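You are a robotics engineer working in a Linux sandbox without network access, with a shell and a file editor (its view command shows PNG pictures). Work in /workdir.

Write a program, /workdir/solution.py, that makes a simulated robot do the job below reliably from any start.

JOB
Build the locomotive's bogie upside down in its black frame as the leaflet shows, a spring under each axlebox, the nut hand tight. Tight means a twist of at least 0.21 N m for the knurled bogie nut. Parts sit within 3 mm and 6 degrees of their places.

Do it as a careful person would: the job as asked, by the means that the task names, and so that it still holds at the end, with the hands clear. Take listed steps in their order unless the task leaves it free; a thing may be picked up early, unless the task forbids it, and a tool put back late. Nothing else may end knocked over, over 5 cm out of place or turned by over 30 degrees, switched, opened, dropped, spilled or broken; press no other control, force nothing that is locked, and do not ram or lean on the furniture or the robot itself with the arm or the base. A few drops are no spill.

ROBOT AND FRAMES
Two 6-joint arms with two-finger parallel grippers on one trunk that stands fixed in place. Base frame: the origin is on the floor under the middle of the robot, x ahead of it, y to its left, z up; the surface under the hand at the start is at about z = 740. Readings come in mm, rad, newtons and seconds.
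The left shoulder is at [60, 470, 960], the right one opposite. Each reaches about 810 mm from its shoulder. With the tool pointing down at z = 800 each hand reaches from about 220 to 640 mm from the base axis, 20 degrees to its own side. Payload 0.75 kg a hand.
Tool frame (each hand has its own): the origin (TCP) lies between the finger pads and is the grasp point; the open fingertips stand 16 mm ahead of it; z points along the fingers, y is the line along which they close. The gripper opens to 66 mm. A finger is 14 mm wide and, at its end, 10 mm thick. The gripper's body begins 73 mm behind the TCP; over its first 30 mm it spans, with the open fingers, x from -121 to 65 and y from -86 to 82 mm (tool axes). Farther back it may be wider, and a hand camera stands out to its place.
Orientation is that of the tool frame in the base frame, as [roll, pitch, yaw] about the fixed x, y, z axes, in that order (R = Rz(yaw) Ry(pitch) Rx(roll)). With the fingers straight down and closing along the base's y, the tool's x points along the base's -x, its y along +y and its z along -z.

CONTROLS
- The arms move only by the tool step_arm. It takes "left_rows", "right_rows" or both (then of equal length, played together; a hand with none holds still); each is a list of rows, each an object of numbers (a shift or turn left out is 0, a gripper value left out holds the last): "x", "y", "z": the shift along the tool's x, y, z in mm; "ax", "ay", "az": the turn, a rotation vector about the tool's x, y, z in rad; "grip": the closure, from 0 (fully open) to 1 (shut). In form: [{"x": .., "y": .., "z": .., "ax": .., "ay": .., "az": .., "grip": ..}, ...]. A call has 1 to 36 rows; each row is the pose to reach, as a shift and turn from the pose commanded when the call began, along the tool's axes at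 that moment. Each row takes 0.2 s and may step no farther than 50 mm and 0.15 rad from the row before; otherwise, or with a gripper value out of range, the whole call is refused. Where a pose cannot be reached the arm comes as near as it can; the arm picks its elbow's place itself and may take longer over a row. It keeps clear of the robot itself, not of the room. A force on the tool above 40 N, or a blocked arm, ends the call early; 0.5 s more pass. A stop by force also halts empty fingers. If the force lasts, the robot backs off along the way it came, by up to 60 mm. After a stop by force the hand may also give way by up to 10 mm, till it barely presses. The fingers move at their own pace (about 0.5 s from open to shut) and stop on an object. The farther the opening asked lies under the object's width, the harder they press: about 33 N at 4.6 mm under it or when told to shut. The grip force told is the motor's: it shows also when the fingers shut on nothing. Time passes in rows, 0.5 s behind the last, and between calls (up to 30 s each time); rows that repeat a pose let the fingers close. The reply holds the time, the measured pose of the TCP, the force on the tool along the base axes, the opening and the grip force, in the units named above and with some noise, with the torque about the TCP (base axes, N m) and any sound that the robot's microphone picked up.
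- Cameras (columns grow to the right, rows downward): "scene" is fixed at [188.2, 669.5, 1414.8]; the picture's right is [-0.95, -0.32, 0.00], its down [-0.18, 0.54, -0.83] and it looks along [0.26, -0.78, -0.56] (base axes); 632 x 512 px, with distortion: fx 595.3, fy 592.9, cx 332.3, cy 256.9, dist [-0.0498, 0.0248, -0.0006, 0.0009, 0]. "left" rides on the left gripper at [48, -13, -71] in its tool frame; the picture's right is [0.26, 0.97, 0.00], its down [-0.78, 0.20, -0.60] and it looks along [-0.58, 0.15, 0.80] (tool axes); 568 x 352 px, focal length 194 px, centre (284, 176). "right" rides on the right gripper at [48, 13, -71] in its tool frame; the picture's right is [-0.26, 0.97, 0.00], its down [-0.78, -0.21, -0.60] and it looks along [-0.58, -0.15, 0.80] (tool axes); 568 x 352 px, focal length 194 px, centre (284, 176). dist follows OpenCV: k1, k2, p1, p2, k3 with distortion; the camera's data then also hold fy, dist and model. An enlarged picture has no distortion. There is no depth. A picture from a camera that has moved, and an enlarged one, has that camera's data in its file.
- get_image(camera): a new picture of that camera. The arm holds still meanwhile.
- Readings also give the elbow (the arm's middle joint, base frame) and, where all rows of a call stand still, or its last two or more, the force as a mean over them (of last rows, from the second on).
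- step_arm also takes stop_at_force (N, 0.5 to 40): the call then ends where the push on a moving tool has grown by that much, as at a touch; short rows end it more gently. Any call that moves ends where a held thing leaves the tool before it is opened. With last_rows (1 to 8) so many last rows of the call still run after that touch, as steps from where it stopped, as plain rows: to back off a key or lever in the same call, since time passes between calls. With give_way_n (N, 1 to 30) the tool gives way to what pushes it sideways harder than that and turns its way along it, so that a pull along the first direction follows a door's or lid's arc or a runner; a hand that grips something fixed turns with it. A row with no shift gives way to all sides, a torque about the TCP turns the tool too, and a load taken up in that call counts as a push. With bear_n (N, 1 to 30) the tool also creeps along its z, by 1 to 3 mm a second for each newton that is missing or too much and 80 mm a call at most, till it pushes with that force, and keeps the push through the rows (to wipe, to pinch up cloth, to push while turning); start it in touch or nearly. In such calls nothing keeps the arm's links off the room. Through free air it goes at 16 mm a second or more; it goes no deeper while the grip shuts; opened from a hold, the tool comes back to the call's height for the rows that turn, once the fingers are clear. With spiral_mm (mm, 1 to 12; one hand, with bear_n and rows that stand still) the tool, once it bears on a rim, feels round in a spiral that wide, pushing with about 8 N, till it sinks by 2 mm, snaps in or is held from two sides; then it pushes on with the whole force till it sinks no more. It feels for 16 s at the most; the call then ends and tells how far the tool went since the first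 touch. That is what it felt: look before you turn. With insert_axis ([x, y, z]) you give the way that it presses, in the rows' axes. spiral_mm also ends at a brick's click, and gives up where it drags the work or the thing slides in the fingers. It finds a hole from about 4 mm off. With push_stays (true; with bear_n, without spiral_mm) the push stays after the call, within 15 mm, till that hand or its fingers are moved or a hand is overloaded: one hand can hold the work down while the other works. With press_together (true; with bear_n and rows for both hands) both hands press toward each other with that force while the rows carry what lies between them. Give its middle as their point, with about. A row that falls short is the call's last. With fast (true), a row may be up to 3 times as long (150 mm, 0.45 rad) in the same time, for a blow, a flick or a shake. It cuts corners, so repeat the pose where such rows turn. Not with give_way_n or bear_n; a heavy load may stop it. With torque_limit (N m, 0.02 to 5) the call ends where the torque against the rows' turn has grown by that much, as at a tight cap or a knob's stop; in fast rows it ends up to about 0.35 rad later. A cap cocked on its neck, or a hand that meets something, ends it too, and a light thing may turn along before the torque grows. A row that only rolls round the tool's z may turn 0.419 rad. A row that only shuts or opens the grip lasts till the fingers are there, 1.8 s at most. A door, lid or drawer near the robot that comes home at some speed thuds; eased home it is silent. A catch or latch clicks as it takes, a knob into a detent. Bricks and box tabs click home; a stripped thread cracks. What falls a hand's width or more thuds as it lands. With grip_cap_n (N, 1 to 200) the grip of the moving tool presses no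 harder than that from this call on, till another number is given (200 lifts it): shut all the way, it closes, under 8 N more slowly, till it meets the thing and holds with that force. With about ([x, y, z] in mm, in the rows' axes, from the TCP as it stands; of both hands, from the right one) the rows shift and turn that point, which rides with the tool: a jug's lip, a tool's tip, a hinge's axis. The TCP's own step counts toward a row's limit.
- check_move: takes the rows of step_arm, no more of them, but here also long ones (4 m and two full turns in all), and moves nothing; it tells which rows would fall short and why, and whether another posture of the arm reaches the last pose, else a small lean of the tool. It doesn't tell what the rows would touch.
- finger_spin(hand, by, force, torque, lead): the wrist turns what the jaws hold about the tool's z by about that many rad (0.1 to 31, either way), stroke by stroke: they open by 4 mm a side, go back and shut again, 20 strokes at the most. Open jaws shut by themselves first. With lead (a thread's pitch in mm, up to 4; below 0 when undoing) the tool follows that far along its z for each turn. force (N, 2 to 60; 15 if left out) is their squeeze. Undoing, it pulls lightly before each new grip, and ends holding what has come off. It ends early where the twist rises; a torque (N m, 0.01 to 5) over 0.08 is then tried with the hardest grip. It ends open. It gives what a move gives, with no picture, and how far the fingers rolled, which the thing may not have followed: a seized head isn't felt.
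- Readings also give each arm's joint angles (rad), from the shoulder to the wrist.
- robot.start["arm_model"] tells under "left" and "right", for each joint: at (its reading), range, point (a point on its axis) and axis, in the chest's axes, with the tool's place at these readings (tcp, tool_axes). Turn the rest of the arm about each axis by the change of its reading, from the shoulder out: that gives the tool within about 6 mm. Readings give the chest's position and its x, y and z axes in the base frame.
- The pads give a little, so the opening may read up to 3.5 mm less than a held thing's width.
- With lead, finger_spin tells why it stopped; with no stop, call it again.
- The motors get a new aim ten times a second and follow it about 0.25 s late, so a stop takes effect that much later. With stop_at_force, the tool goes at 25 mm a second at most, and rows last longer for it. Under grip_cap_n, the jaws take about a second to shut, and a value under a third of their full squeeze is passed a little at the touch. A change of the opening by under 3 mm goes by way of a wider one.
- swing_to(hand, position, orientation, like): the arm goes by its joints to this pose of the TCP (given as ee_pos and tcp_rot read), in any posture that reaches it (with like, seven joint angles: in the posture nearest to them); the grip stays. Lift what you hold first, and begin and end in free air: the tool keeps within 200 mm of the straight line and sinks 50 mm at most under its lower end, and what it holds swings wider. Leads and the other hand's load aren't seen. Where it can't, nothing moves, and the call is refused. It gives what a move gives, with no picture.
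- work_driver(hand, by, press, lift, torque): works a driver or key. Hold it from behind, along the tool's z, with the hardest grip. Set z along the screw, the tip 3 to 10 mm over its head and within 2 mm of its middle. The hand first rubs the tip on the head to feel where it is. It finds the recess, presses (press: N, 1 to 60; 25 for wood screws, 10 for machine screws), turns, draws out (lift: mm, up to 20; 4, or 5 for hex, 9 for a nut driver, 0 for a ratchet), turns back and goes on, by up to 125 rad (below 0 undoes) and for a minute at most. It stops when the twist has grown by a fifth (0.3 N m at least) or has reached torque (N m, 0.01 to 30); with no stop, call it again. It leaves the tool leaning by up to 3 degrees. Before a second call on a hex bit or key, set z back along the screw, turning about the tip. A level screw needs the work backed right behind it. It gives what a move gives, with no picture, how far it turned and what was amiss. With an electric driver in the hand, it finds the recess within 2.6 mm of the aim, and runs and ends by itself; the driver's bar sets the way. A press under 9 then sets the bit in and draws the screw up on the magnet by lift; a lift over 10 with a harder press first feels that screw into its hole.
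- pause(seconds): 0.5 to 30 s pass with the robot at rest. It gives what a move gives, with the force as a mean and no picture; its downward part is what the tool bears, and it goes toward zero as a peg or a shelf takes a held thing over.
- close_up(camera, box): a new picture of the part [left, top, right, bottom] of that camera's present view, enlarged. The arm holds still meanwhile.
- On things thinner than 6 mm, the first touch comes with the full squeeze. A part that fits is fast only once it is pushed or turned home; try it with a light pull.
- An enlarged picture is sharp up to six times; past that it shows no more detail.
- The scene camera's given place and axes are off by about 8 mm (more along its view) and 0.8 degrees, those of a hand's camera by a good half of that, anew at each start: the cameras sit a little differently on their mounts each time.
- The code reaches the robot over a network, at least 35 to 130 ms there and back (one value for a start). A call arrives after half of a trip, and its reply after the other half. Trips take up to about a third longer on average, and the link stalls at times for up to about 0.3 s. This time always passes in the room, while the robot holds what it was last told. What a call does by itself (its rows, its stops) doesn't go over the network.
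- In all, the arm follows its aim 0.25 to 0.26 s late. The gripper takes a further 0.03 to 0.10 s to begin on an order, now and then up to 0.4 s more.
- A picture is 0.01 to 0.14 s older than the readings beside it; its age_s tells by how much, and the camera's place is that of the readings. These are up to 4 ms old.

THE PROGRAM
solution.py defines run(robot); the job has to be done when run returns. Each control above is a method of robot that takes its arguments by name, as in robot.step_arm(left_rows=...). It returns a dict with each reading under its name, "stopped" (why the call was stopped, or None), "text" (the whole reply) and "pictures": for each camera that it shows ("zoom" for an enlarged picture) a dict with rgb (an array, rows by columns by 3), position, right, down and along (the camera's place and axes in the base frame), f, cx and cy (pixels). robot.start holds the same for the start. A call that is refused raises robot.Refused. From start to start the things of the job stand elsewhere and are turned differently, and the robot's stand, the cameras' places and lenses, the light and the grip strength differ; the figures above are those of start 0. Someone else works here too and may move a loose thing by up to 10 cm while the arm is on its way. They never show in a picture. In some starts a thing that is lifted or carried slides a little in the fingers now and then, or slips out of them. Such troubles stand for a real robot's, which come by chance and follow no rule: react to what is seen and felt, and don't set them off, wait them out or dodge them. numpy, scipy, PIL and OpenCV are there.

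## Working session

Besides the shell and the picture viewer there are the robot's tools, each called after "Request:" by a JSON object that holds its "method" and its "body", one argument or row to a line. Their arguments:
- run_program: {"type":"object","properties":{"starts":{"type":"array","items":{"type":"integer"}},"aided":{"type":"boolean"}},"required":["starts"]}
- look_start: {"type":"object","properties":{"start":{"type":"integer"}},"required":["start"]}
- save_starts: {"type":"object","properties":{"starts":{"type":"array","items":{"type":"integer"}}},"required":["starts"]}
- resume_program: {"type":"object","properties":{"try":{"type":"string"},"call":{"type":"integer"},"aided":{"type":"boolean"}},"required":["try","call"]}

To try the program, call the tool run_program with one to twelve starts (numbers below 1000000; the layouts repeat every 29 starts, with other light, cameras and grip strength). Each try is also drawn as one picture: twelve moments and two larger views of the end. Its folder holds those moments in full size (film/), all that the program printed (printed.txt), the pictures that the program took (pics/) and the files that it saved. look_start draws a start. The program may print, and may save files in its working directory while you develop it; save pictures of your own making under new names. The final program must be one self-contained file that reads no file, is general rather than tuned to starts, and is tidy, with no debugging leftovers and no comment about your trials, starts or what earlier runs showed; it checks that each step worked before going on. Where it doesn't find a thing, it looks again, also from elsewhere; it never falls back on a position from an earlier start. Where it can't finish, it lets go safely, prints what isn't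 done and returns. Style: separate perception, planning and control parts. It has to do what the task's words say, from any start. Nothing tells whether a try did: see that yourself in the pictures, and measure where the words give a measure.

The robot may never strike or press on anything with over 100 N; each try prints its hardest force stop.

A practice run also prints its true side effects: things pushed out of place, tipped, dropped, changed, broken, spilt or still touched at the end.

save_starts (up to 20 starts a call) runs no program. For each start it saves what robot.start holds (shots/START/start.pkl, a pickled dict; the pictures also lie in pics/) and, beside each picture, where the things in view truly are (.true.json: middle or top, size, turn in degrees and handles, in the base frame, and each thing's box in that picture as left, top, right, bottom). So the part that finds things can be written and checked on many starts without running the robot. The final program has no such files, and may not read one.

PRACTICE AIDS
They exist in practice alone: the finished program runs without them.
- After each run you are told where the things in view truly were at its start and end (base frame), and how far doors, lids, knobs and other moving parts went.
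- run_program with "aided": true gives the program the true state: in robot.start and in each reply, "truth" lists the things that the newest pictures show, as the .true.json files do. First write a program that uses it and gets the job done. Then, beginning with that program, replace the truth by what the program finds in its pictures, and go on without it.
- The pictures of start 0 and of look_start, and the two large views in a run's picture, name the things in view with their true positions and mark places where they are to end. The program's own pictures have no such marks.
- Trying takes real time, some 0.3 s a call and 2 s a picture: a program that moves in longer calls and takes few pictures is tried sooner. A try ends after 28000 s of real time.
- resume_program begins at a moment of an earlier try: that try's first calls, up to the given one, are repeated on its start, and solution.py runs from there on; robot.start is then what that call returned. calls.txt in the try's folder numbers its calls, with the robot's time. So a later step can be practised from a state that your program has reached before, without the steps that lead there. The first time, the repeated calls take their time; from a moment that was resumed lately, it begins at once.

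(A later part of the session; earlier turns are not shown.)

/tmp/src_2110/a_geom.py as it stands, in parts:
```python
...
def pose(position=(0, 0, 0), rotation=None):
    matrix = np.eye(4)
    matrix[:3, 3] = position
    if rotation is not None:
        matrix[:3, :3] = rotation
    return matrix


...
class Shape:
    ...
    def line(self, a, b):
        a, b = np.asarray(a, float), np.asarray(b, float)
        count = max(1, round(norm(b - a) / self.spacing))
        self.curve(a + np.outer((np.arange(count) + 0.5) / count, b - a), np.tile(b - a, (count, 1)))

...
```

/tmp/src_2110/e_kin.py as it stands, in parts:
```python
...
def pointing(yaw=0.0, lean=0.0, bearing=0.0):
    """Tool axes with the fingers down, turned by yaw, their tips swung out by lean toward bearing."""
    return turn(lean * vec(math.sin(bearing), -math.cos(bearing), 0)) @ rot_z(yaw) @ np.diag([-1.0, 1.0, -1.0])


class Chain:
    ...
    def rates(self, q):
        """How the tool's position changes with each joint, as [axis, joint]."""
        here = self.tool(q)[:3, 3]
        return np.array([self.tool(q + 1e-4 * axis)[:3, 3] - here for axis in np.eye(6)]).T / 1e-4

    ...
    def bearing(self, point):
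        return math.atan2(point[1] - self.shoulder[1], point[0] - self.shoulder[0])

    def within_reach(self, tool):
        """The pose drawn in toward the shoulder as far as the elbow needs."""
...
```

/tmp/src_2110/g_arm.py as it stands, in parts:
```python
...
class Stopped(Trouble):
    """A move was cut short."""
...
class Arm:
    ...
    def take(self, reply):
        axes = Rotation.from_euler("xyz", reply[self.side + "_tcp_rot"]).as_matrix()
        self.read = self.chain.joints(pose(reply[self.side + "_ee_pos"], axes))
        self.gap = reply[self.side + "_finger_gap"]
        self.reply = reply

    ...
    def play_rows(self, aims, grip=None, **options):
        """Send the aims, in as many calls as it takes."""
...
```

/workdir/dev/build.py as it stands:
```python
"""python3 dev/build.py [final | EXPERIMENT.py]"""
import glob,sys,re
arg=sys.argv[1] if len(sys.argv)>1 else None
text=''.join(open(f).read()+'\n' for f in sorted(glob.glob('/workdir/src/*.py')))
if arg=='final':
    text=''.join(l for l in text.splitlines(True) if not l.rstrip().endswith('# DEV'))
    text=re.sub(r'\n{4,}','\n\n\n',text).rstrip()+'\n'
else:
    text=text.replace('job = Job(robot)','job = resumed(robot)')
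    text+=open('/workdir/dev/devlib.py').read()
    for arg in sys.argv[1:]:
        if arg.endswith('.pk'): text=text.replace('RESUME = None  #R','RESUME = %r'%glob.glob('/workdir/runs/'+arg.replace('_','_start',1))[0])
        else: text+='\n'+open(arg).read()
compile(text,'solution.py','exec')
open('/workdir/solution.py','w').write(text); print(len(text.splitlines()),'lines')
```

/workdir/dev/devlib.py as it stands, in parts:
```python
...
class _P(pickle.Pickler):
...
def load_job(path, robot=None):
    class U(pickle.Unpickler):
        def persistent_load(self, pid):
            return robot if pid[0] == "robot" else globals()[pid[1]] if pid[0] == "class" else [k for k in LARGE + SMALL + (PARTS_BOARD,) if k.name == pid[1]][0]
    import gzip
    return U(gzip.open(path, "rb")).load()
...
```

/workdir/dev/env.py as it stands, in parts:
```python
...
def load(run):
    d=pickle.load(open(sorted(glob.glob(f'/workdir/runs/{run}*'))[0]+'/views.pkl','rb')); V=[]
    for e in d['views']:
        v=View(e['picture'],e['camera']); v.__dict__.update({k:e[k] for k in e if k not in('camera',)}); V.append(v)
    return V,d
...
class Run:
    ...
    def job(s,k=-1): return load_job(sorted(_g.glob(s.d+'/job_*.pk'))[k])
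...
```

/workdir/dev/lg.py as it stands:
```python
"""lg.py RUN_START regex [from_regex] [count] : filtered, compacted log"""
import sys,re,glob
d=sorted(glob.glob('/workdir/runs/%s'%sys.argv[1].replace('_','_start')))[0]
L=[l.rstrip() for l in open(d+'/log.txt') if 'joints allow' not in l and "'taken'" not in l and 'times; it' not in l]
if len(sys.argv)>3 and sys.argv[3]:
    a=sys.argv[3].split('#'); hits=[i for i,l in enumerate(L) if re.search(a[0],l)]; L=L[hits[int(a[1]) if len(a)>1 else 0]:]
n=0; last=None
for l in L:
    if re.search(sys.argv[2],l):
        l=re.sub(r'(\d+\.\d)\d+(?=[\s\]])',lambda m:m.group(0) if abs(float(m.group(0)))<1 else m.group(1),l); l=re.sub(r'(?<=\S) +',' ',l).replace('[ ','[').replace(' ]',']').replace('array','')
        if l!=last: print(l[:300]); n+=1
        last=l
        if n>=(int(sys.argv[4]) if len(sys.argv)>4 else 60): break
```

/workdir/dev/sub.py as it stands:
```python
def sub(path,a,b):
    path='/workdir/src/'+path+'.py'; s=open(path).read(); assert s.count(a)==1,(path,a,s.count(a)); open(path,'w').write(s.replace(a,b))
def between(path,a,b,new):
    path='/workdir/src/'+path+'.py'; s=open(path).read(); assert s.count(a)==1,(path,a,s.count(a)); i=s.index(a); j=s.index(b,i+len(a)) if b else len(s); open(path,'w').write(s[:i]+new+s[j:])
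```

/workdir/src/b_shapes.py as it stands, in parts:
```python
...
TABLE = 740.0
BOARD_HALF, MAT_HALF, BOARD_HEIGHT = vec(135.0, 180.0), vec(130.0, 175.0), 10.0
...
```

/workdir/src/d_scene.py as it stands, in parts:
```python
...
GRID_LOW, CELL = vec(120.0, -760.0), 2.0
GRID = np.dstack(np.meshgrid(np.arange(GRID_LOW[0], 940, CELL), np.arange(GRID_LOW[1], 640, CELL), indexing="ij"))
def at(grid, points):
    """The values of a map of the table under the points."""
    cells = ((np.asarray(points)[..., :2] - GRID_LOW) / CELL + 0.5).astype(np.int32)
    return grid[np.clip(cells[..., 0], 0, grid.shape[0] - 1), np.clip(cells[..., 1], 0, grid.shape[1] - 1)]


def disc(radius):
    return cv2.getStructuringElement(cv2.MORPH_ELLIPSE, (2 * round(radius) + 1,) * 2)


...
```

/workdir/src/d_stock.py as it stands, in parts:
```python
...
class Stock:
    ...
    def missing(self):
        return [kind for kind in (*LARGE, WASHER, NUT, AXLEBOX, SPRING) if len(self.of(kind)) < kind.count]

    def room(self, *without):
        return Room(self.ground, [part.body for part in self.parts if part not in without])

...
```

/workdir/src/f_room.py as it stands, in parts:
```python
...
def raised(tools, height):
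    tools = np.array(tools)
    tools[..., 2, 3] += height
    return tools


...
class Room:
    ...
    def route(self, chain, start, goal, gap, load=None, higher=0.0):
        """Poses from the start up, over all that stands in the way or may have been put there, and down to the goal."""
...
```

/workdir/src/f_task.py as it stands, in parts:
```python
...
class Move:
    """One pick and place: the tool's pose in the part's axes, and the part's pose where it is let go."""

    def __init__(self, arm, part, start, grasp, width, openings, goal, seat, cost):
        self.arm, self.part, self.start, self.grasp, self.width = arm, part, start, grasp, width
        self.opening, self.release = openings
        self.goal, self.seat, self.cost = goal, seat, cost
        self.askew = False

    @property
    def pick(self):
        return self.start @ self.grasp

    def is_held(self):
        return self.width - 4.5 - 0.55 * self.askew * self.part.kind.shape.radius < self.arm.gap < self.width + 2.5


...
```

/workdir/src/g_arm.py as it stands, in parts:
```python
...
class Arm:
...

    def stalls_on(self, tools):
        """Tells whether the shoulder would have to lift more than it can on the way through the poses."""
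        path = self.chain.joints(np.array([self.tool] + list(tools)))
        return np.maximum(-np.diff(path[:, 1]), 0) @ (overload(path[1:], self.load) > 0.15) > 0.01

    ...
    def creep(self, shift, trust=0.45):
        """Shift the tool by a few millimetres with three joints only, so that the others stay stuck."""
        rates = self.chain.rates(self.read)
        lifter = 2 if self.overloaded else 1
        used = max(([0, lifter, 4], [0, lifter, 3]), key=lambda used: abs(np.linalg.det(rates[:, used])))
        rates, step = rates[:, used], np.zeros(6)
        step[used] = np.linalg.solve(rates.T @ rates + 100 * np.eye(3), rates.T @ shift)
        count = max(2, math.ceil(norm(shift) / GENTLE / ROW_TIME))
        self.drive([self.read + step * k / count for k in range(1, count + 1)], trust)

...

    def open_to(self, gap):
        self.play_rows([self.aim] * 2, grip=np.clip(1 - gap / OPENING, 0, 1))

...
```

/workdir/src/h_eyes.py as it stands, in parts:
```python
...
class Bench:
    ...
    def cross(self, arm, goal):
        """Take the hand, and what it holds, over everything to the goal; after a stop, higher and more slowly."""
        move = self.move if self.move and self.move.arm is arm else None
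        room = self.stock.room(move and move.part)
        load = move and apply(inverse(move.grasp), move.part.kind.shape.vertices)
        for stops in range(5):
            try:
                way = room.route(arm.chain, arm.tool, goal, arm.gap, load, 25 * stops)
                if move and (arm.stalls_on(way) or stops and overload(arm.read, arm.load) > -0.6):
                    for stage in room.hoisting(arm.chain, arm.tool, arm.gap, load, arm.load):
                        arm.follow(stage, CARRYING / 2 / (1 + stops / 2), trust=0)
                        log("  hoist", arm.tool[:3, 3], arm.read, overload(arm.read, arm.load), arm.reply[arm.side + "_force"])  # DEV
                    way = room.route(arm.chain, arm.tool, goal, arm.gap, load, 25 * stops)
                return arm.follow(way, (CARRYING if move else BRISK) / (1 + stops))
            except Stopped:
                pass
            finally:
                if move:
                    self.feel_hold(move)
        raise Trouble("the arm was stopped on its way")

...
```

View /workdir/runs/053_start17/film.png

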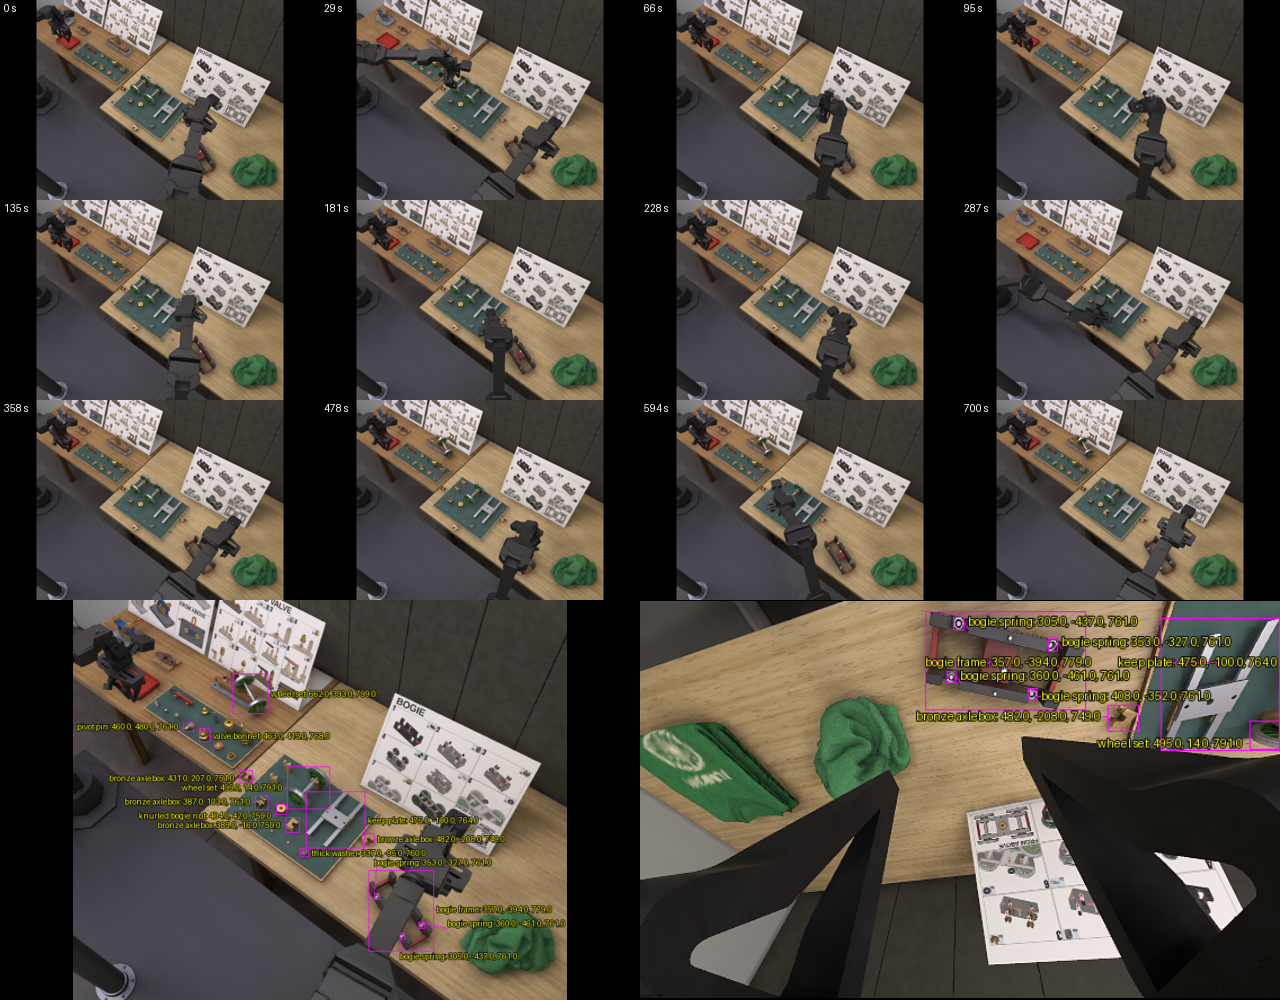

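```bash
cd /workdir && grep -n -A34 'PLAN wheel set left' runs/053_start17/log.txt | grep -v 'view\|heave' | cut -c1-170 | tail -18; cat dev/t_ground.py; sed -n 1,140p src/d_scene.py
```

```text
355-      rows 218 left 2  [497.55 122.13 796.04] 26.8
356-    ease [-0.16 -0.79 -1.  ] [-1.03 -0.25 -0.53] [2.7, -1.0, 2.7] 0
357-      rows 219 left 2  [495.5  122.45 794.73] 26.8
358-    ease [-1.03 -0.25  0.  ] [ 1.01 -0.57  0.78] [-9.9, 8.6, 2.8] 0
359-      rows 220 left 2  [496.33 121.88 794.33] 26.8
360-    ease [ 1.01 -0.57  0.  ] [0.19 0.   1.18] [-10.6, 7.3, 2.9] 0
361-      rows 221 left 2  [496.26 121.01 794.44] 12.2
362-  grip -1.18 12.2 13.0 [-0.26 -0.87 -1.07 -0.64 -1.27 -0.1 ]
363-      rows 222 left 2  [496.98 120.58 794.52] 12.2
364-      rows 223 left 2  [498.65 120.42 800.11] 12.2
365-      rows 224 left 2  [499.32 118.15 810.8 ] 12.2
367-      rows 225 left 30  [658.38 397.2  811.97] 12.3
369-  held 0.51 384 [ 0.29  0.19 -1.62 -0.04  9.81 -0.33] true-fit [0.34 1.46 1.7 ] tilt 44/9
370-      rows 227 left 11  [662.14 399.57 815.68] 12.3
371-      rows 228 left 2  [659.96 399.17 815.5 ] 12.2
372-    ease [-6.42  1.85 -4.5 ] [ -4.24   2.24 -34.01] [4.9, -1.2, 18.2] 1
373-      rows 229 left 2  [659.08 399.15 815.52] 12.2
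374-    ease [-4.24  2.24 -4.5 ] [ -3.36   2.26 -34.02] [17.5, -0.8, 20.2] 2
exec(open('/workdir/dev/env.py').read())
import sys,time
def overviews(R,j):
    L=open(R.d+'/log.txt').read().split('\n'); ns=[int(L[i-1].split()[1]) for i,l in enumerate(L) if l.startswith('  view')]
    V=[R.view(n) for n in ns]
    for v in V: (j.left if v.side=='left' else j.right).orient(v)
    return V[::-1]
def pic(m): return np.clip(110*np.exp(m[::-1,::-1]),0,255).astype(np.uint8)
ims=[]
for r in sys.argv[1:]:
    R=Run(r); j=R.job(0); S=j.stock; V=overviews(R,j)
    t=time.time(); g=Ground(S.ground.board,V,S.parts); print(r,time.time()-t,(g.open!=S.ground.open).sum(), [p.kind.name for p in S.parts if not at(g.open,p.middle)])
    im=pic(g.mosaic(V,[p.body for p in S.parts]))
    for gg,col in((S.ground,(0,255,255)),(g,(255,0,255))):
        c=(~gg.open[::-1,::-1]).astype(np.uint8)
        cv2.drawContours(im,cv2.findContours(c,cv2.RETR_LIST,cv2.CHAIN_APPROX_NONE)[0],-1,col)
    ims.append(cv2.resize(im,None,fx=.8,fy=.8,interpolation=cv2.INTER_AREA))
tile(ims,2)

# ======================================================================================
# Perception: the table, and the parts on it
# ======================================================================================

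GRID_LOW, CELL = vec(120.0, -760.0), 2.0
GRID = np.dstack(np.meshgrid(np.arange(GRID_LOW[0], 940, CELL), np.arange(GRID_LOW[1], 640, CELL), indexing="ij"))


def at(grid, points):
    """The values of a map of the table under the points."""
    cells = ((np.asarray(points)[..., :2] - GRID_LOW) / CELL + 0.5).astype(np.int32)
    return grid[np.clip(cells[..., 0], 0, grid.shape[0] - 1), np.clip(cells[..., 1], 0, grid.shape[1] - 1)]


def disc(radius):
    return cv2.getStructuringElement(cv2.MORPH_ELLIPSE, (2 * round(radius) + 1,) * 2)


def patches(mask, least):
    """The connected patches of the mask that have at least so many cells: their mask and middles."""
    _, labels, stats, middles = cv2.connectedComponentsWithStats(mask.astype(np.uint8))
    large = [index for index in np.argsort(-stats[:, cv2.CC_STAT_AREA])
             if index and stats[index, cv2.CC_STAT_AREA] >= least]
    return np.isin(labels, large), middles[large]


def closed(mask, radius):
    return cv2.morphologyEx(mask.astype(np.uint8), cv2.MORPH_CLOSE, disc(radius)) > 0


def silhouettes(view, bodies, margin=0):
    """The pixels that the bodies (shape, pose) cover, widened by margin pixels."""
    mask = np.zeros(view.rgb.shape[:2], np.uint8)
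    for shape, place in bodies:
        for hull in shape.hulls:
            points = apply(place, hull)
            points = points[view.local(points)[:, 2] > 1]
            if len(points) > 2:
                cv2.fillConvexPoly(mask, cv2.convexHull(view.project(points).round().astype(np.int32)), 1)
    return cv2.dilate(mask, disc(margin)) > 0


def own_fingers(view):
    return [(fingers(round(view.gap)), view.tool)]


HOLDERS = {WASHER: (WASHER_REST, 4.0), KEEP_PLATE: (KEEP_PLATE_REST, 30.0)}


class Ground:
    """The table top as many wide views show it: the board, bare wood, and what stands about."""

    LEAFLET_SLOPE, LEAFLET_TOP, OTHER_PARTS_TOP, CLOTH_TOP = 2.1, 280.0, 122.0, 78.0

    def __init__(self, board, views, parts=()):
        self.board = board
        outside = self.beyond_board(GRID)
        red, green, blue = np.moveaxis(self.mosaic(views, [part.body for part in parts]), -1, 0)
        wood = patches((red - blue > 0.4) & (red - green > 0.15) & (green > -0.15), 3000 / CELL ** 2)[0]
        table = cv2.morphologyEx(wood.astype(np.uint8), cv2.MORPH_CLOSE, np.ones((1, round(400 / CELL) + 1)))
        paper = patches((blue > 0.35) & (red - blue < 0.45) & (outside > 12), 12000 / CELL ** 2)[0]
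        depth = np.cumsum(np.maximum.accumulate(closed(paper, 14 / CELL), 0), 0) * CELL
        self.clutter = np.minimum(self.LEAFLET_SLOPE * depth + 10, self.LEAFLET_TOP) * (depth > 0)
        greenish = (red - green < 0.09) & (green > -0.3) & (outside > 30) & (depth == 0)
        cloth = closed(patches(greenish & (green - blue > 0.15), 4000 / CELL ** 2)[0], 20 / CELL)
        mat = patches(greenish & (np.abs(green - blue) < 0.1) & ~cloth, 400 / CELL ** 2)[0]
        other_board = np.zeros(mat.shape, np.uint8)
        for outline in cv2.findContours(closed(mat, 25 / CELL).astype(np.uint8), cv2.RETR_EXTERNAL, cv2.CHAIN_APPROX_NONE)[0]:
            if cv2.contourArea(outline) > 8000 / CELL ** 2:
                cv2.fillConvexPoly(other_board, cv2.boxPoints(cv2.minAreaRect(outline)).astype(np.int32), 1)
        self.clutter = np.max([self.clutter, self.CLOTH_TOP * cloth, BOARD_HEIGHT * cv2.dilate(other_board, disc(3)),
                               self.OTHER_PARTS_TOP * cv2.erode(other_board, disc(18 / CELL))], 0)
        self.canopy = cv2.dilate(np.where(self.clutter > 0, TABLE + self.clutter, 0).astype(np.float32), disc(4 / CELL))
        self.open = (np.maximum.accumulate(table, 0) > 0) & (self.clutter == 0)
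        self.room = cv2.distanceTransform(self.open.astype(np.uint8), cv2.DIST_L2, 3) * CELL
        bare = GRID[wood & (outside > 10) & (outside < 50)][::20]
        bare = np.c_[bare, np.full(len(bare), TABLE)]
        self.wood = {side: np.median(np.vstack([view.sample(view.chroma(), view.project(bare)[None])[0][view.sees(bare)]
                                                for view in views if view.side == side]), 0)
                     for side in {view.side for view in views}}

    def mosaic(self, views, bodies):
        """The median colour of each spot of the table, seen past the bodies, as a log ratio to the colour of the mat."""
        points = np.dstack([GRID[::2, ::2], np.full(GRID[::2, ::2].shape[:2], TABLE + 4)])
        on_mat, layers = self.beyond_board(points) < -15, []
        for view in views:
            pixels = view.project(points)
            hidden = silhouettes(view, own_fingers(view), 8) | silhouettes(view, bodies, 3)
            clear = np.pad(~hidden[2:-2, 2:-2], 2).astype(np.float32)
            seen, tone = view.sample(clear, pixels) > 0.9, view.sample(view.tone, pixels)
            if (seen & on_mat).sum() > 800:
                layers.append(np.where(seen[..., None], tone - np.median(tone[seen & on_mat], 0), np.inf))
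        layers = np.sort(layers, 0)
        middle = np.take_along_axis(layers, np.isfinite(layers).sum(0, keepdims=True) // 2, 0)[0]
        return cv2.resize(np.nan_to_num(middle, posinf=-2), GRID.shape[1::-1], interpolation=cv2.INTER_NEAREST)

    def pixels_of(self, material, view):
        """Which pixels show the material, by their colour against that of the table."""
        red, yellow = np.moveaxis(view.chroma() - self.wood[view.side], -1, 0)
        if material == "bronze":
            return (red > np.where(silhouettes(view, [(BOARD, self.board)]), -0.13, 0.035)) & (np.abs(yellow - red) < 0.16)
        return {"steel": (yellow < -0.14) & (red > -0.28) & (red < 0.1) & (view.rgb[..., 1] > 55),
                "brass": (yellow - red > 0.12) & (red > -0.2) & (yellow > 0) | (view.rgb[..., 1] > 235),
                "red": red - yellow > 0.55,
                "green": (yellow - red > 0.7) & (red < -0.4)}[material]

    def beyond_board(self, points):
        """How far outside the board's outline the points lie (below zero: on it)."""
        return (np.abs((points[..., :2] - self.board[:2, 3]) @ self.board[:2, :2]) - BOARD_HALF).max(-1)

    def level(self, points):
        return TABLE + BOARD_HEIGHT * (self.beyond_board(points) < 0)

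    def downhill(self, point):
        """The outward direction of the board's nearest edge."""
        local = apply(inverse(self.board), point)[:2]
        axis = np.argmax(np.abs(local) - BOARD_HALF)
        return self.board[:3, axis] * np.sign(local[axis])

    def float_of(self, shape, place):
        """How high the shape hangs over the table and the board."""
        points = apply(place, shape.vertices)
        return float((points[:, 2] - self.level(points)).min())

    def sunk(self, shape, place):
        """How deep the shape reaches into the board."""
        points = apply(place, shape.vertices)
        return float(np.minimum(-self.beyond_board(points), TABLE + BOARD_HEIGHT - points[:, 2]).max())

    def lay(self, kind, place, eye):
        """The pose moved along the line of sight till the part lies on its holder, the board or the table."""
        ray, points = unit(place[:3, 3] - eye), apply(place, kind.shape.vertices)

        def at_height(height):
            return shifted(place, ray * (TABLE + height - points[:, 2].min()) / min(ray[2], -0.2))

        if kind in HOLDERS:
            middle, reach = HOLDERS[kind]
            held = at_height(middle[2] + kind.shape.low[2])
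```

```bash
cd /workdir && python3 dev/t_ground.py 053_17 053_14 053_15 053_16 053_18 053_19; sed -n 364,392p runs/053_start17/log.txt | grep 'view\|held' | cut -c1-170; ls runs/053_start17/film
```

```text
053_17 1.0179369449615479 2449 []
053_14 1.2071895599365234 1282 []
053_15 0.7115850448608398 0 []
053_16 0.4496626853942871 828 []
053_18 1.150116205215454 1183 []
053_19 2.250154733657837 163 []
    view 85 f 196
  held 0.51 384 [ 0.29  0.19 -1.62 -0.04  9.81 -0.33] true-fit [0.34 1.46 1.7 ] tilt 44/9
    view 86 f 783
00_0s.png
01_29s.png
02_66s.png
03_95s.png
04_135s.png
05_181s.png
06_228s.png
07_287s.png
08_358s.png
09_478s.png
10_594s.png
11_700s.png
```

View /tmp/a.png

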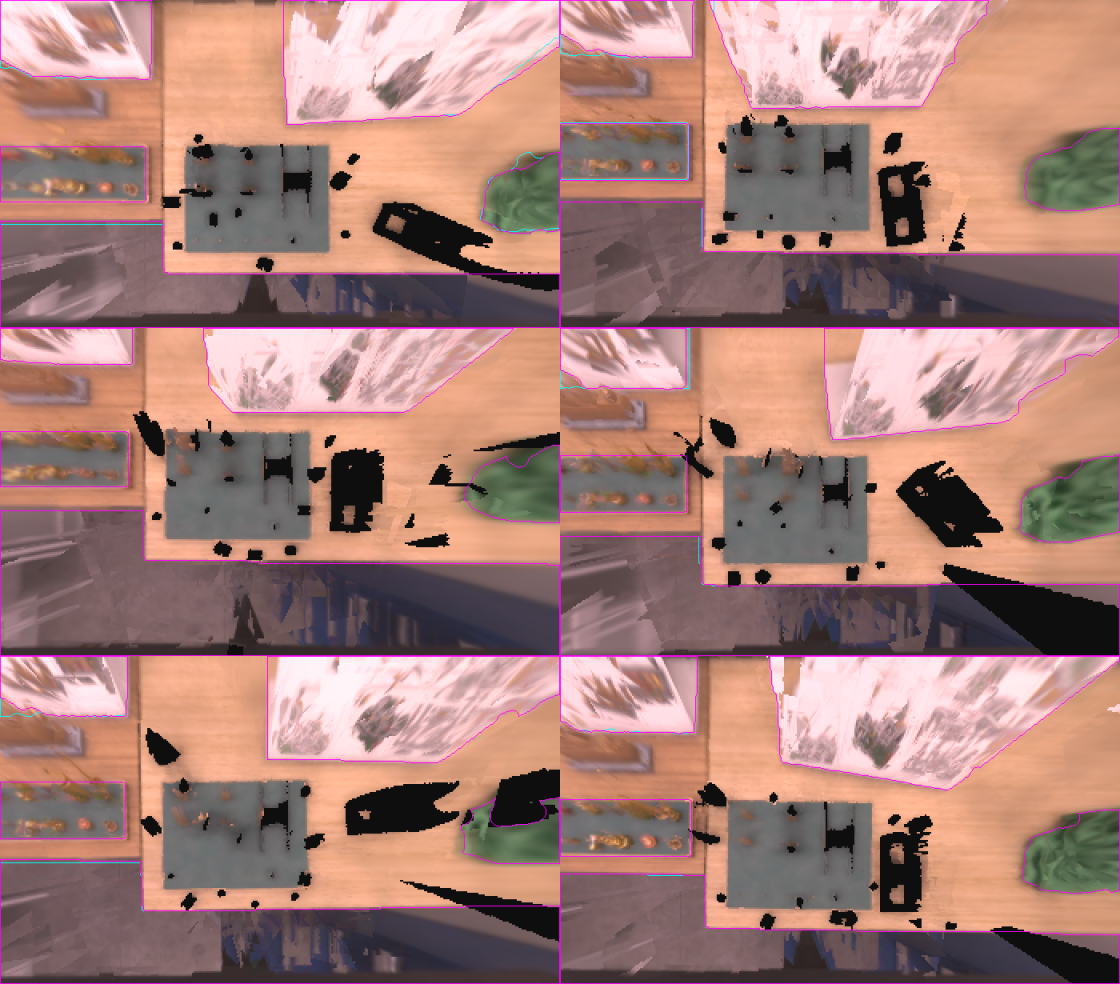

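```bash
cd /workdir && cp -r src /tmp/src_2230 && grep -n '\.open\b\|ground\.room' src/*.py | cut -c1-190; cat dev/t_plan.py; ls dev
```

```text
src/d_scene.py:75:        self.open = (np.maximum.accumulate(table, 0) > 0) & (self.clutter == 0)
src/d_scene.py:76:        self.room = cv2.distanceTransform(self.open.astype(np.uint8), cv2.DIST_L2, 3) * CELL
src/d_scene.py:237:        if at(ground.open, spot) and norm(spot - view.eye) < 520 and ground.beyond_board(spot) < 420:
src/d_scene.py:256:        if at(ground.open, spot) and ground.beyond_board(spot) < 380:
src/d_stray.py:91:        points, merit = points[(gaps > 1.5) & (gaps < FAR) & at(ground.open, points)], 0
src/f_room.py:140:        bare = self.ground.open & (self.tops == 0) & (np.abs(self.ground.beyond_board(GRID)) > CELL)
src/f_task.py:339:        costs += np.linalg.norm(spots - part.middle[:2], axis=1) / 500 + 30 / (at(room.ground.room, spots) + 1)
src/f_task.py:344:        usable = (costs < 12) & at(room.ground.open, spots) & (room.ground.beyond_board(spots) < 340)
src/f_task.py:440:            clear = clear and at(ground.open, rim + shift).sum() >= at(ground.open, rim).sum() and stock.frame not in met
exec(open('/workdir/dev/env.py').read())
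import time,sys,gzip
def topmap(S,part=None,half=170,k=1.0):
    c=part.middle if part else vec(470,0,0); n=int(2*half*k); im=np.full((n,n,3),200,np.uint8)
    px=lambda p: np.round(np.c_[(c[1]-p[:,1])*k+n/2,(c[0]-p[:,0])*k+n/2]).astype(np.int32)
    u,v=np.meshgrid(np.arange(n),np.arange(n)); G=np.dstack([c[0]-(v-n/2)/k,c[1]-(u-n/2)/k])
    im[~at(S.ground.open,G)]=(120,120,160); im[S.ground.beyond_board(G)<0]=(110,160,130)
    for sh,pl in [(FIXTURES,S.ground.board)]+[p.body for p in S.parts]:
        for h in sh.hulls: cv2.fillConvexPoly(im,cv2.convexHull(px(apply(pl,h))),(255,0,0) if part and pl is part.pose else (60,60,60))
    return im
if __name__=='__main__':
  for n in map(int,sys.argv[1:]):
    j=load_job('/workdir/dev/stock%d.pk'%n); S=j.stock; j.planner=Planner(S,j.left,j.right); j.search=lambda *a:None
    for p in S.parts: p.misses=0
    out=[]; T0=time.time(); L=log; log=lambda *a:None; nm=0
    for si,seat in enumerate(seats_in_order()):
        if not any(p.kind is seat.kind for p in S.loose()): continue
        for k in range(12):
            t=time.time()
            try:
                m=j.choose(seat)
                if not m: raise Trouble()
            except Trouble as e:
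                p=[p for p in S.loose() if p.kind is seat.kind][0]
                out.append('[%s %s %.0fs]'%(seat.kind.name,np.round(p.middle),time.time()-t))
                pickle.dump(None,open('/tmp/x','wb'))
                with gzip.open('/tmp/fail_%d_%d.pk'%(n,si),'wb',compresslevel=1) as f: j.search=None; _P(f).dump((j,seat,p)); j.search=lambda *a:None
                p.seat=seat; S.move_frame(S.frame.pose); break
            m.goal=m.goal; ln=np.degrees(lean_of(np.array([m.pick,m.goal@m.grasp]))); nm+=1
            if m.cost>3.2 or m.part.kind is not seat.kind or k>1: out.append('%s%s(%d,%d)%s c%.1f l%d/%d w%d;'%(m.arm.side[0].upper(),m.part.kind.name[:2],*m.start[:2,3],'' if m.seat else '>(%d,%d)'%tuple(m.goal[:2,3])+'S'*m.askew,m.cost,*ln,m.width))
            if m.part.kind in (FRAME,PARTS_BOARD): S.relocate(m.part.kind,m.goal); continue
            if m.seat: m.part.seat=seat; S.move_frame(S.frame.pose); break
            m.part.pose=levelled(m.part.kind,m.goal); m.part.pose=raised(m.part.pose,-S.ground.float_of(*m.part.body))
        else: out.append('[LOOP]')
    print(n,'%.0fs'%(time.time()-T0),nm,'moves',' '.join(out),flush=True)
build.py
cal8.pkl
devlib.py
dv.py
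e_body.py
e_cal.py
e_fine.py
e_id.py
e_id2.py
e_id3.py
e_id4.py
e_lift.py
e_nut.py
e_nut2.py
e_spring.py
e_survey.py
e_tip.py
env.py
exp_base.py
kin.py
lg.py
m_frame.py
m_parts.py
plot.py
restock.py
sheet.py
stock0.pk
stock1.pk
stock10.pk
stock11.pk
stock12.pk
stock13.pk
stock14.pk
stock2.pk
stock3.pk
stock4.pk
stock5.pk
stock6.pk
stock7.pk
stock8.pk
stock9.pk
sub.py
t_fine.py
t_frame.py
t_ground.py
t_held.py
t_plan.py
truth.py
x_chaos.py
```

```bash
cd /workdir && cat dev/restock.py && cat > /tmp/e.py <<'E'
exec(open('dev/sub.py').read())
sub('d_scene','''    LEAFLET_SLOPE, LEAFLET_TOP, OTHER_PARTS_TOP, CLOTH_TOP = 2.1, 280.0, 122.0, 78.0
''','''    LEAFLET_SLOPE, LEAFLET_TOP, OTHER_PARTS_TOP, CLOTH_TOP = 2.1, 280.0, 122.0, 78.0
    NEXT_BENCH, NEXT_KIT = 52.0, 160.0
''')
sub('d_scene','''        self.clutter = np.max([self.clutter, self.CLOTH_TOP * cloth, BOARD_HEIGHT * cv2.dilate(other_board, disc(3)),
                               self.OTHER_PARTS_TOP * cv2.erode(other_board, disc(18 / CELL))], 0)
''','''        table, leftward = np.maximum.accumulate(table, 0) > 0, (GRID - board[:2, 3]) @ board[:2, 1] - BOARD_HALF[1]
        other_kit = (cv2.erode(other_board, disc(18 / CELL)) > 0) | table & (leftward > self.NEXT_KIT)
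        self.clutter = np.max([self.clutter, self.CLOTH_TOP * cloth, BOARD_HEIGHT * cv2.dilate(other_board, disc(3)),
                               self.OTHER_PARTS_TOP * other_kit], 0)
''')
sub('d_scene','''        self.open = (np.maximum.accumulate(table, 0) > 0) & (self.clutter == 0)
        self.room = cv2.distanceTransform(self.open.astype(np.uint8), cv2.DIST_L2, 3) * CELL
''','''        self.open = table & (self.clutter == 0)
        self.room = cv2.distanceTransform((self.open & (leftward < self.NEXT_BENCH)).astype(np.uint8), cv2.DIST_L2, 3) * CELL
''')
sub('f_room','bare = self.ground.open & (self.tops','bare = (self.ground.room > 0) & (self.tops')
sub('f_task','usable = (costs < 12) & at(room.ground.open, spots) & (room','usable = (costs < 12) & (room')
sub('g_arm','''        used = max(([0, lifter, 4], [0, lifter, 3]), key=lambda used: abs(np.linalg.det(rates[:, used])))
''','''        choices = (([0, lifter, 4], 1.0), ([0, lifter, 3], 1.0), ([0, 1, 2], 0.35))
        used = max(choices, key=lambda choice: abs(np.linalg.det(rates[:, choice[0]])) * choice[1])[0]
''')
sub('g_arm','''    def stalls_on(self, tools):''','''    @property
    def flipped(self):
        """Whether the wrist is bent the other way than the chain reckons with."""
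        return self.reply[self.side + "_joint angles"][5] < 0

    def stalls_on(self, tools):''')
sub('g_arm','''    def open_to(self, gap):''','''    def unflip(self):
        """Rise, and swing the wrist back into its usual posture."""
        try:
            self.play_rows(line(self.aim, raised(self.aim, max(TABLE + 220 - self.aim[2, 3], 0)), 20))
        except Stopped:
            pass
        tool = self.chain.within_reach(pose(self.tool[:3, 3], pointing(self.chain.bearing(self.tool[:3, 3]))))
        try:
            self.take(self.robot.swing_to(hand=self.side, position=tool[:3, 3].tolist(), like=self.robot.start[self.side + "_joint angles"],
                                          orientation=Rotation.from_matrix(tool[:3, :3]).as_euler("xyz").tolist()))
        except self.robot.Refused as refusal:
            raise Stopped(f"a swing was refused: {refusal}") from None
        self.aim = self.chain.tool(self.read) if self.reply["stopped"] else tool

    def open_to(self, gap):''')
sub('h_eyes','''            try:
                way = room.route(arm.chain, arm.tool, goal, arm.gap, load, 25 * stops)
                if move and''','''            try:
                if arm.flipped:
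                    arm.unflip()
                way = room.route(arm.chain, arm.tool, goal, arm.gap, load, 25 * stops)
                if move and''')
E
python3 /tmp/e.py; python3 - <<'E'
import pickle
s=pickle.load(open('/workdir/shots/0/start.pkl','rb'))
print([k for k in s if 'joint' in k], type(s['right_joint angles']))
E
```

```text
exec(open('/workdir/dev/env.py').read())
import sys,gzip
def log(*a): pass
for s in map(int,sys.argv[1:]):
    R=Run('047_%d'%s); T,L=pickle.load(open(R.d+'/truth.pk','rb')); job=R.job()
    V=[R.view(n) for n in sorted(R.raw) if R.raw[n]['picture']['f']<200]
    for v in V: (job.right if v.side=='right' else job.left).orient(v)
    V0=[v for v in V if v.n<=23][::-1]
    st=job.stock=job.planner.stock=Stock(job.stock.ground)
    for v in V0+[v for v in V if v.n>23]: st.add_large(v.screened([]),V0)
    for n,k,P,sc,_ in R.fits:
        K=BYNAME[k]; v=R.view(n)
        if K in st.missing() and all(norm(p.middle-P[:3,3])>11 for p in st.parts):
            ray=P[:3,3]-v.eye; spot=P[:3,3]+ray*(754-P[2,3])/ray[2]
            st.note(K,recognise(K,v,spot,st.ground,st.bodies(),P))
    bad=[]
    for t in T:
        if t['name'] in NAMES:
            d=min([norm(p.middle-t['p']) for p in st.parts if p.kind.name==NAMES[t['name']] and p.kind is not FRAME] or [0])
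            if d>5: bad.append((t['name'],np.round(t['p']),t['tilt'],round(d)))
    print(s,[k.name for k in st.missing()],bad)
    st.doubts=[]
    with gzip.open('/workdir/dev/stock%d.pk'%s,'wb',compresslevel=1) as f: _P(f).dump(job)
['left_joint angles', 'right_joint angles'] <class 'list'>
```

```bash
cd /workdir && cat > dev/addstock.py <<'E'
exec(open('/workdir/dev/env.py').read())
import sys,gzip
def patch(g):
    left=(GRID-g.board[:2,3])@g.board[:2,1]-BOARD_HALF[1]
    g.clutter=np.maximum(g.clutter,122*(g.open&(left>160))); g.open&=g.clutter==0
    g.canopy=cv2.dilate(np.where(g.clutter>0,TABLE+g.clutter,0).astype(np.float32),disc(2))
    g.room=cv2.distanceTransform((g.open&(left<52)).astype(np.uint8),cv2.DIST_L2,3)*CELL
if __name__=='__main__':
  for r in sys.argv[1:]:
    if '_' in r: j=Run(r).job(0); n=int(r.split('_')[1])%29
    else: n=int(r); j=load_job('/workdir/dev/stock%d.pk'%n)
    patch(j.stock.ground); j.stock.doubts=[]
    print(n,[k.name for k in j.stock.missing()],end='; ')
    with gzip.open('/workdir/dev/stock%d.pk'%n,'wb',compresslevel=1) as f: _P(f).dump(j)
E
python3 dev/addstock.py 0 1 2 3 4 5 6 7 8 9 10 11 12 13 14 053_15 053_16 053_17 053_18 053_19; (python3 dev/t_plan.py 17 0 1 2 3 4 5 6 7 8 > /tmp/o1 2>&1 & python3 dev/t_plan.py 15 16 18 19 9 10 11 12 13 14 > /tmp/o2 2>&1; wait); cat /tmp/o1 /tmp/o2 | cut -c1-700
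```

```text
0 []; 1 ['spring']; 2 ['spring']; 3 ['spring']; 4 []; 5 []; 6 ['axlebox']; 7 []; 8 []; 9 []; 10 []; 11 []; 12 []; 13 ['axlebox']; 14 []; 15 []; 16 []; 17 []; 18 []; 19 []; 17 35s 22 moves Lsp(322,193)>(384,-16) c3.7 l37/42 w11; Rwh(496,120)>(528,-272) c7.5 l45/0 w11; Rsp(384,-16) c1.0 l0/0 w11; Rax(483,-207)>(528,-400) c4.5 l22/47 w30; Rax(528,-400) c0.4 l0/0 w18;
0 19s 20 moves Lsp(281,35)>(384,16) c4.6 l29/40 w11; Lsp(282,68)>(368,16) c4.7 l30/39 w11; Rax(586,26)>(400,-192)S c9.1 l44/34 w22; Rwh(494,66) c3.4 l46/14 w13;
1 20s 20 moves Rax(432,-176) c0.4 l0/0 w18; Lwh(545,74)>(400,-16) c3.4 l21/33 w13;
2 26s 20 moves Lsp(349,199)>(416,-16) c7.7 l37/32 w11; Lwh(548,171)>(432,160) c2.2 l26/22 w13; Lax(644,156)>(400,-96)S c4.8 l30/30 w37; Rax(400,-96) c0.4 l0/0 w18; Rwh(549,66) c7.6 l52/22 w11;
3 45s 17 moves Rwh(501,117)>(560,-240) c7.7 l45/0 w11; Lsp(584,84)>(384,-16) c3.6 l29/30 w11; Rsp(384,-16) c1.0 l0/0 w11; Rwh(560,-240)>(560,-512) c0.7 l16/7 w13;
4 14s 20 moves Rsp(477,-141)>(480,-176) c4.0 l29/50 w11;
5 9s 15 moves 
6 11s 15 moves Rwh(498,61) c3.4 l46/14 w13;
7 36s 22 moves Lsp(594,165)>(416,-16) c4.3 l7/7 w11; Lwh(504,146)>(416,160) c1.8 l15/0 w13; Lax(608,59)>(400,-96)S c5.0 l37/37 w33; Rax(400,-96) c0.4 l0/0 w18;
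8 14s 19 moves Lsp(376,239)>(400,-16) c3.9 l29/49 w11; Rwh(548,62) c6.1 l48/22 w13;
15 44s 22 moves Lax(384,80)>(384,-16) c3.6 l45/34 w30; Lwh(600,62)>(464,-16) c5.1 l36/22 w13; Rwh(464,-16) c3.6 l22/7 w11; Lwh(640,192)>(464,-16) c5.2 l36/21 w13; Rke(578,-52)>(624,-464) c4.6 l22/22 w12;
16 16s 22 moves Rsp(536,-138)>(400,-96) c5.0 l22/47 w11; Lwh(586,77)>(384,-16) c5.1 l22/7 w11;
18 16s 20 moves Lwh(497,81)>(400,-16) c3.8 l15/15 w11; Lwh(642,194)>(400,-16) c3.8 l32/26 w13;
19 29s 20 moves Rwh(497,58)>(480,-400) c3.4 l46/14 w13; Rsp(368,0) c1.0 l0/0 w11; Rax(368,-32)>(480,-352) c3.0 l37/42 w30; Rax(480,-352) c0.7 l0/0 w18;
9 12s 18 moves Lax(375,85)>(432,0) c4.1 l45/34 w30; Lax(557,86)>(432,0) c3.2 l15/14 w30; Rwh(596,19) c8.5 l52/22 w11; Lwh(630,211)>(464,-16) c4.7 l27/26 w13; Rke(578,-96) c4.1 l29/29 w44;
10 20s 20 moves 
11 16s 19 moves Rsp(346,-110)>(400,-96) c5.7 l37/32 w11; Rwh(549,63) c6.1 l49/22 w13;
12 35s 22 moves Rsp(584,-110)>(512,-384) c7.0 l22/47 w11; Rax(594,15)>(512,-400)S c9.6 l44/34 w29; Rnu(497,-152)>(512,-400) c0.4 l0/0 w27; Rwh(502,63) c3.4 l47/14 w13; Rnu(512,-400)>(512,-400) c4.8 l26/47 w27;
13 20s 20 moves Rsp(515,92)>(560,-208) c3.7 l45/35 w11; Rsp(544,-208) c1.0 l0/0 w11; Lwh(661,240)>(496,-16) c5.3 l34/26 w13; Lwh(644,68)>(496,-16) c8.3 l41/33 w13; Rke(622,-48)>(560,-192) c6.8 l30/29 w12;
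14 101s 27 moves Rnu(332,66)>(528,-336) c0.7 l14/14 w27; Rax(339,-24)>(432,-384) c0.6 l0/0 w18; Lsp(351,137)>(416,-16) c1.9 l7/7 w11; Rsp(416,-16)>(576,-272) c4.5 l22/47 w11; Rsp(576,-272) c1.0 l0/0 w11; Lax(341,236)>(384,-16) c1.3 l7/7 w30; Lpa(492,44)>(463,44) c0.8 l0/0 w7; Rwh(522,64)>(608,-400) c4.3 l48/22 w13; Lwh(522,168)>(672,224) c4.1 l22/36 w13; Lsp(635,85)>(400,16)S c6.0 l37/27 w13; Rsp(400,16)>(496,-384) c3.6 l30/49 w11; Rsp(496,-384) c1.0 l0/0 w11; Lwh(672,224)>(384,48) c3.6 l26/22 w13;
```

```bash
cd /workdir && for s in 14 15 16 18 19; do echo == $s; python3 dev/lg.py 053_$s 'TROUBLE|DRAGGED|PRESSED|ASTRAY|BARRED|LOST|UNSEAT|!!|FINISHED' | grep -v 'torque' | cut -c1-130; done
```

```text
== 14
  DRAGGED parts board [-29. 0. 0.] [-14.4 11.3 0.]
  !! 334 step_arm stopped in row 5 (right hand): the force on the tool passed its limit at 40 {}
  DRAGGED parts board [-15. 0. 0.] [-2.7 0.87 0.]
  BARRED 22.36
FINISHED t 1701.7 cpu 295.4
== 15
  BARRED 4.95
  !! 356 step_arm stopped in row 8 (right hand): the held thing left the tool; the commanded {}
TROUBLE the axlebox has left the fingers
LOST axlebox [381.4 -7.9 844.7]
  BARRED 40.35
  BARRED 11.27
FINISHED t 1509.9 cpu 182.7
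== 16
LOST spring [441.6 79. 757.0]
  BARRED 4.35
  BARRED 4.13
LOST spring [400.3 -96.1 757.]
  BARRED 21.07
FINISHED t 1474.0 cpu 171.5
== 18
LOST spring [415.1 -15.1 757.]
  BARRED 21.94
FINISHED t 1310.5 cpu 153.1
== 19
  BARRED 23.78
FINISHED t 1267.5 cpu 163.7
```

```bash
cd /workdir && python3 dev/build.py && df -h /workdir | tail -1 && du -sh runs
```

```text
3411 lines
/dev/vda        252G  5.8G   76G   8% /
4.3G	runs
```

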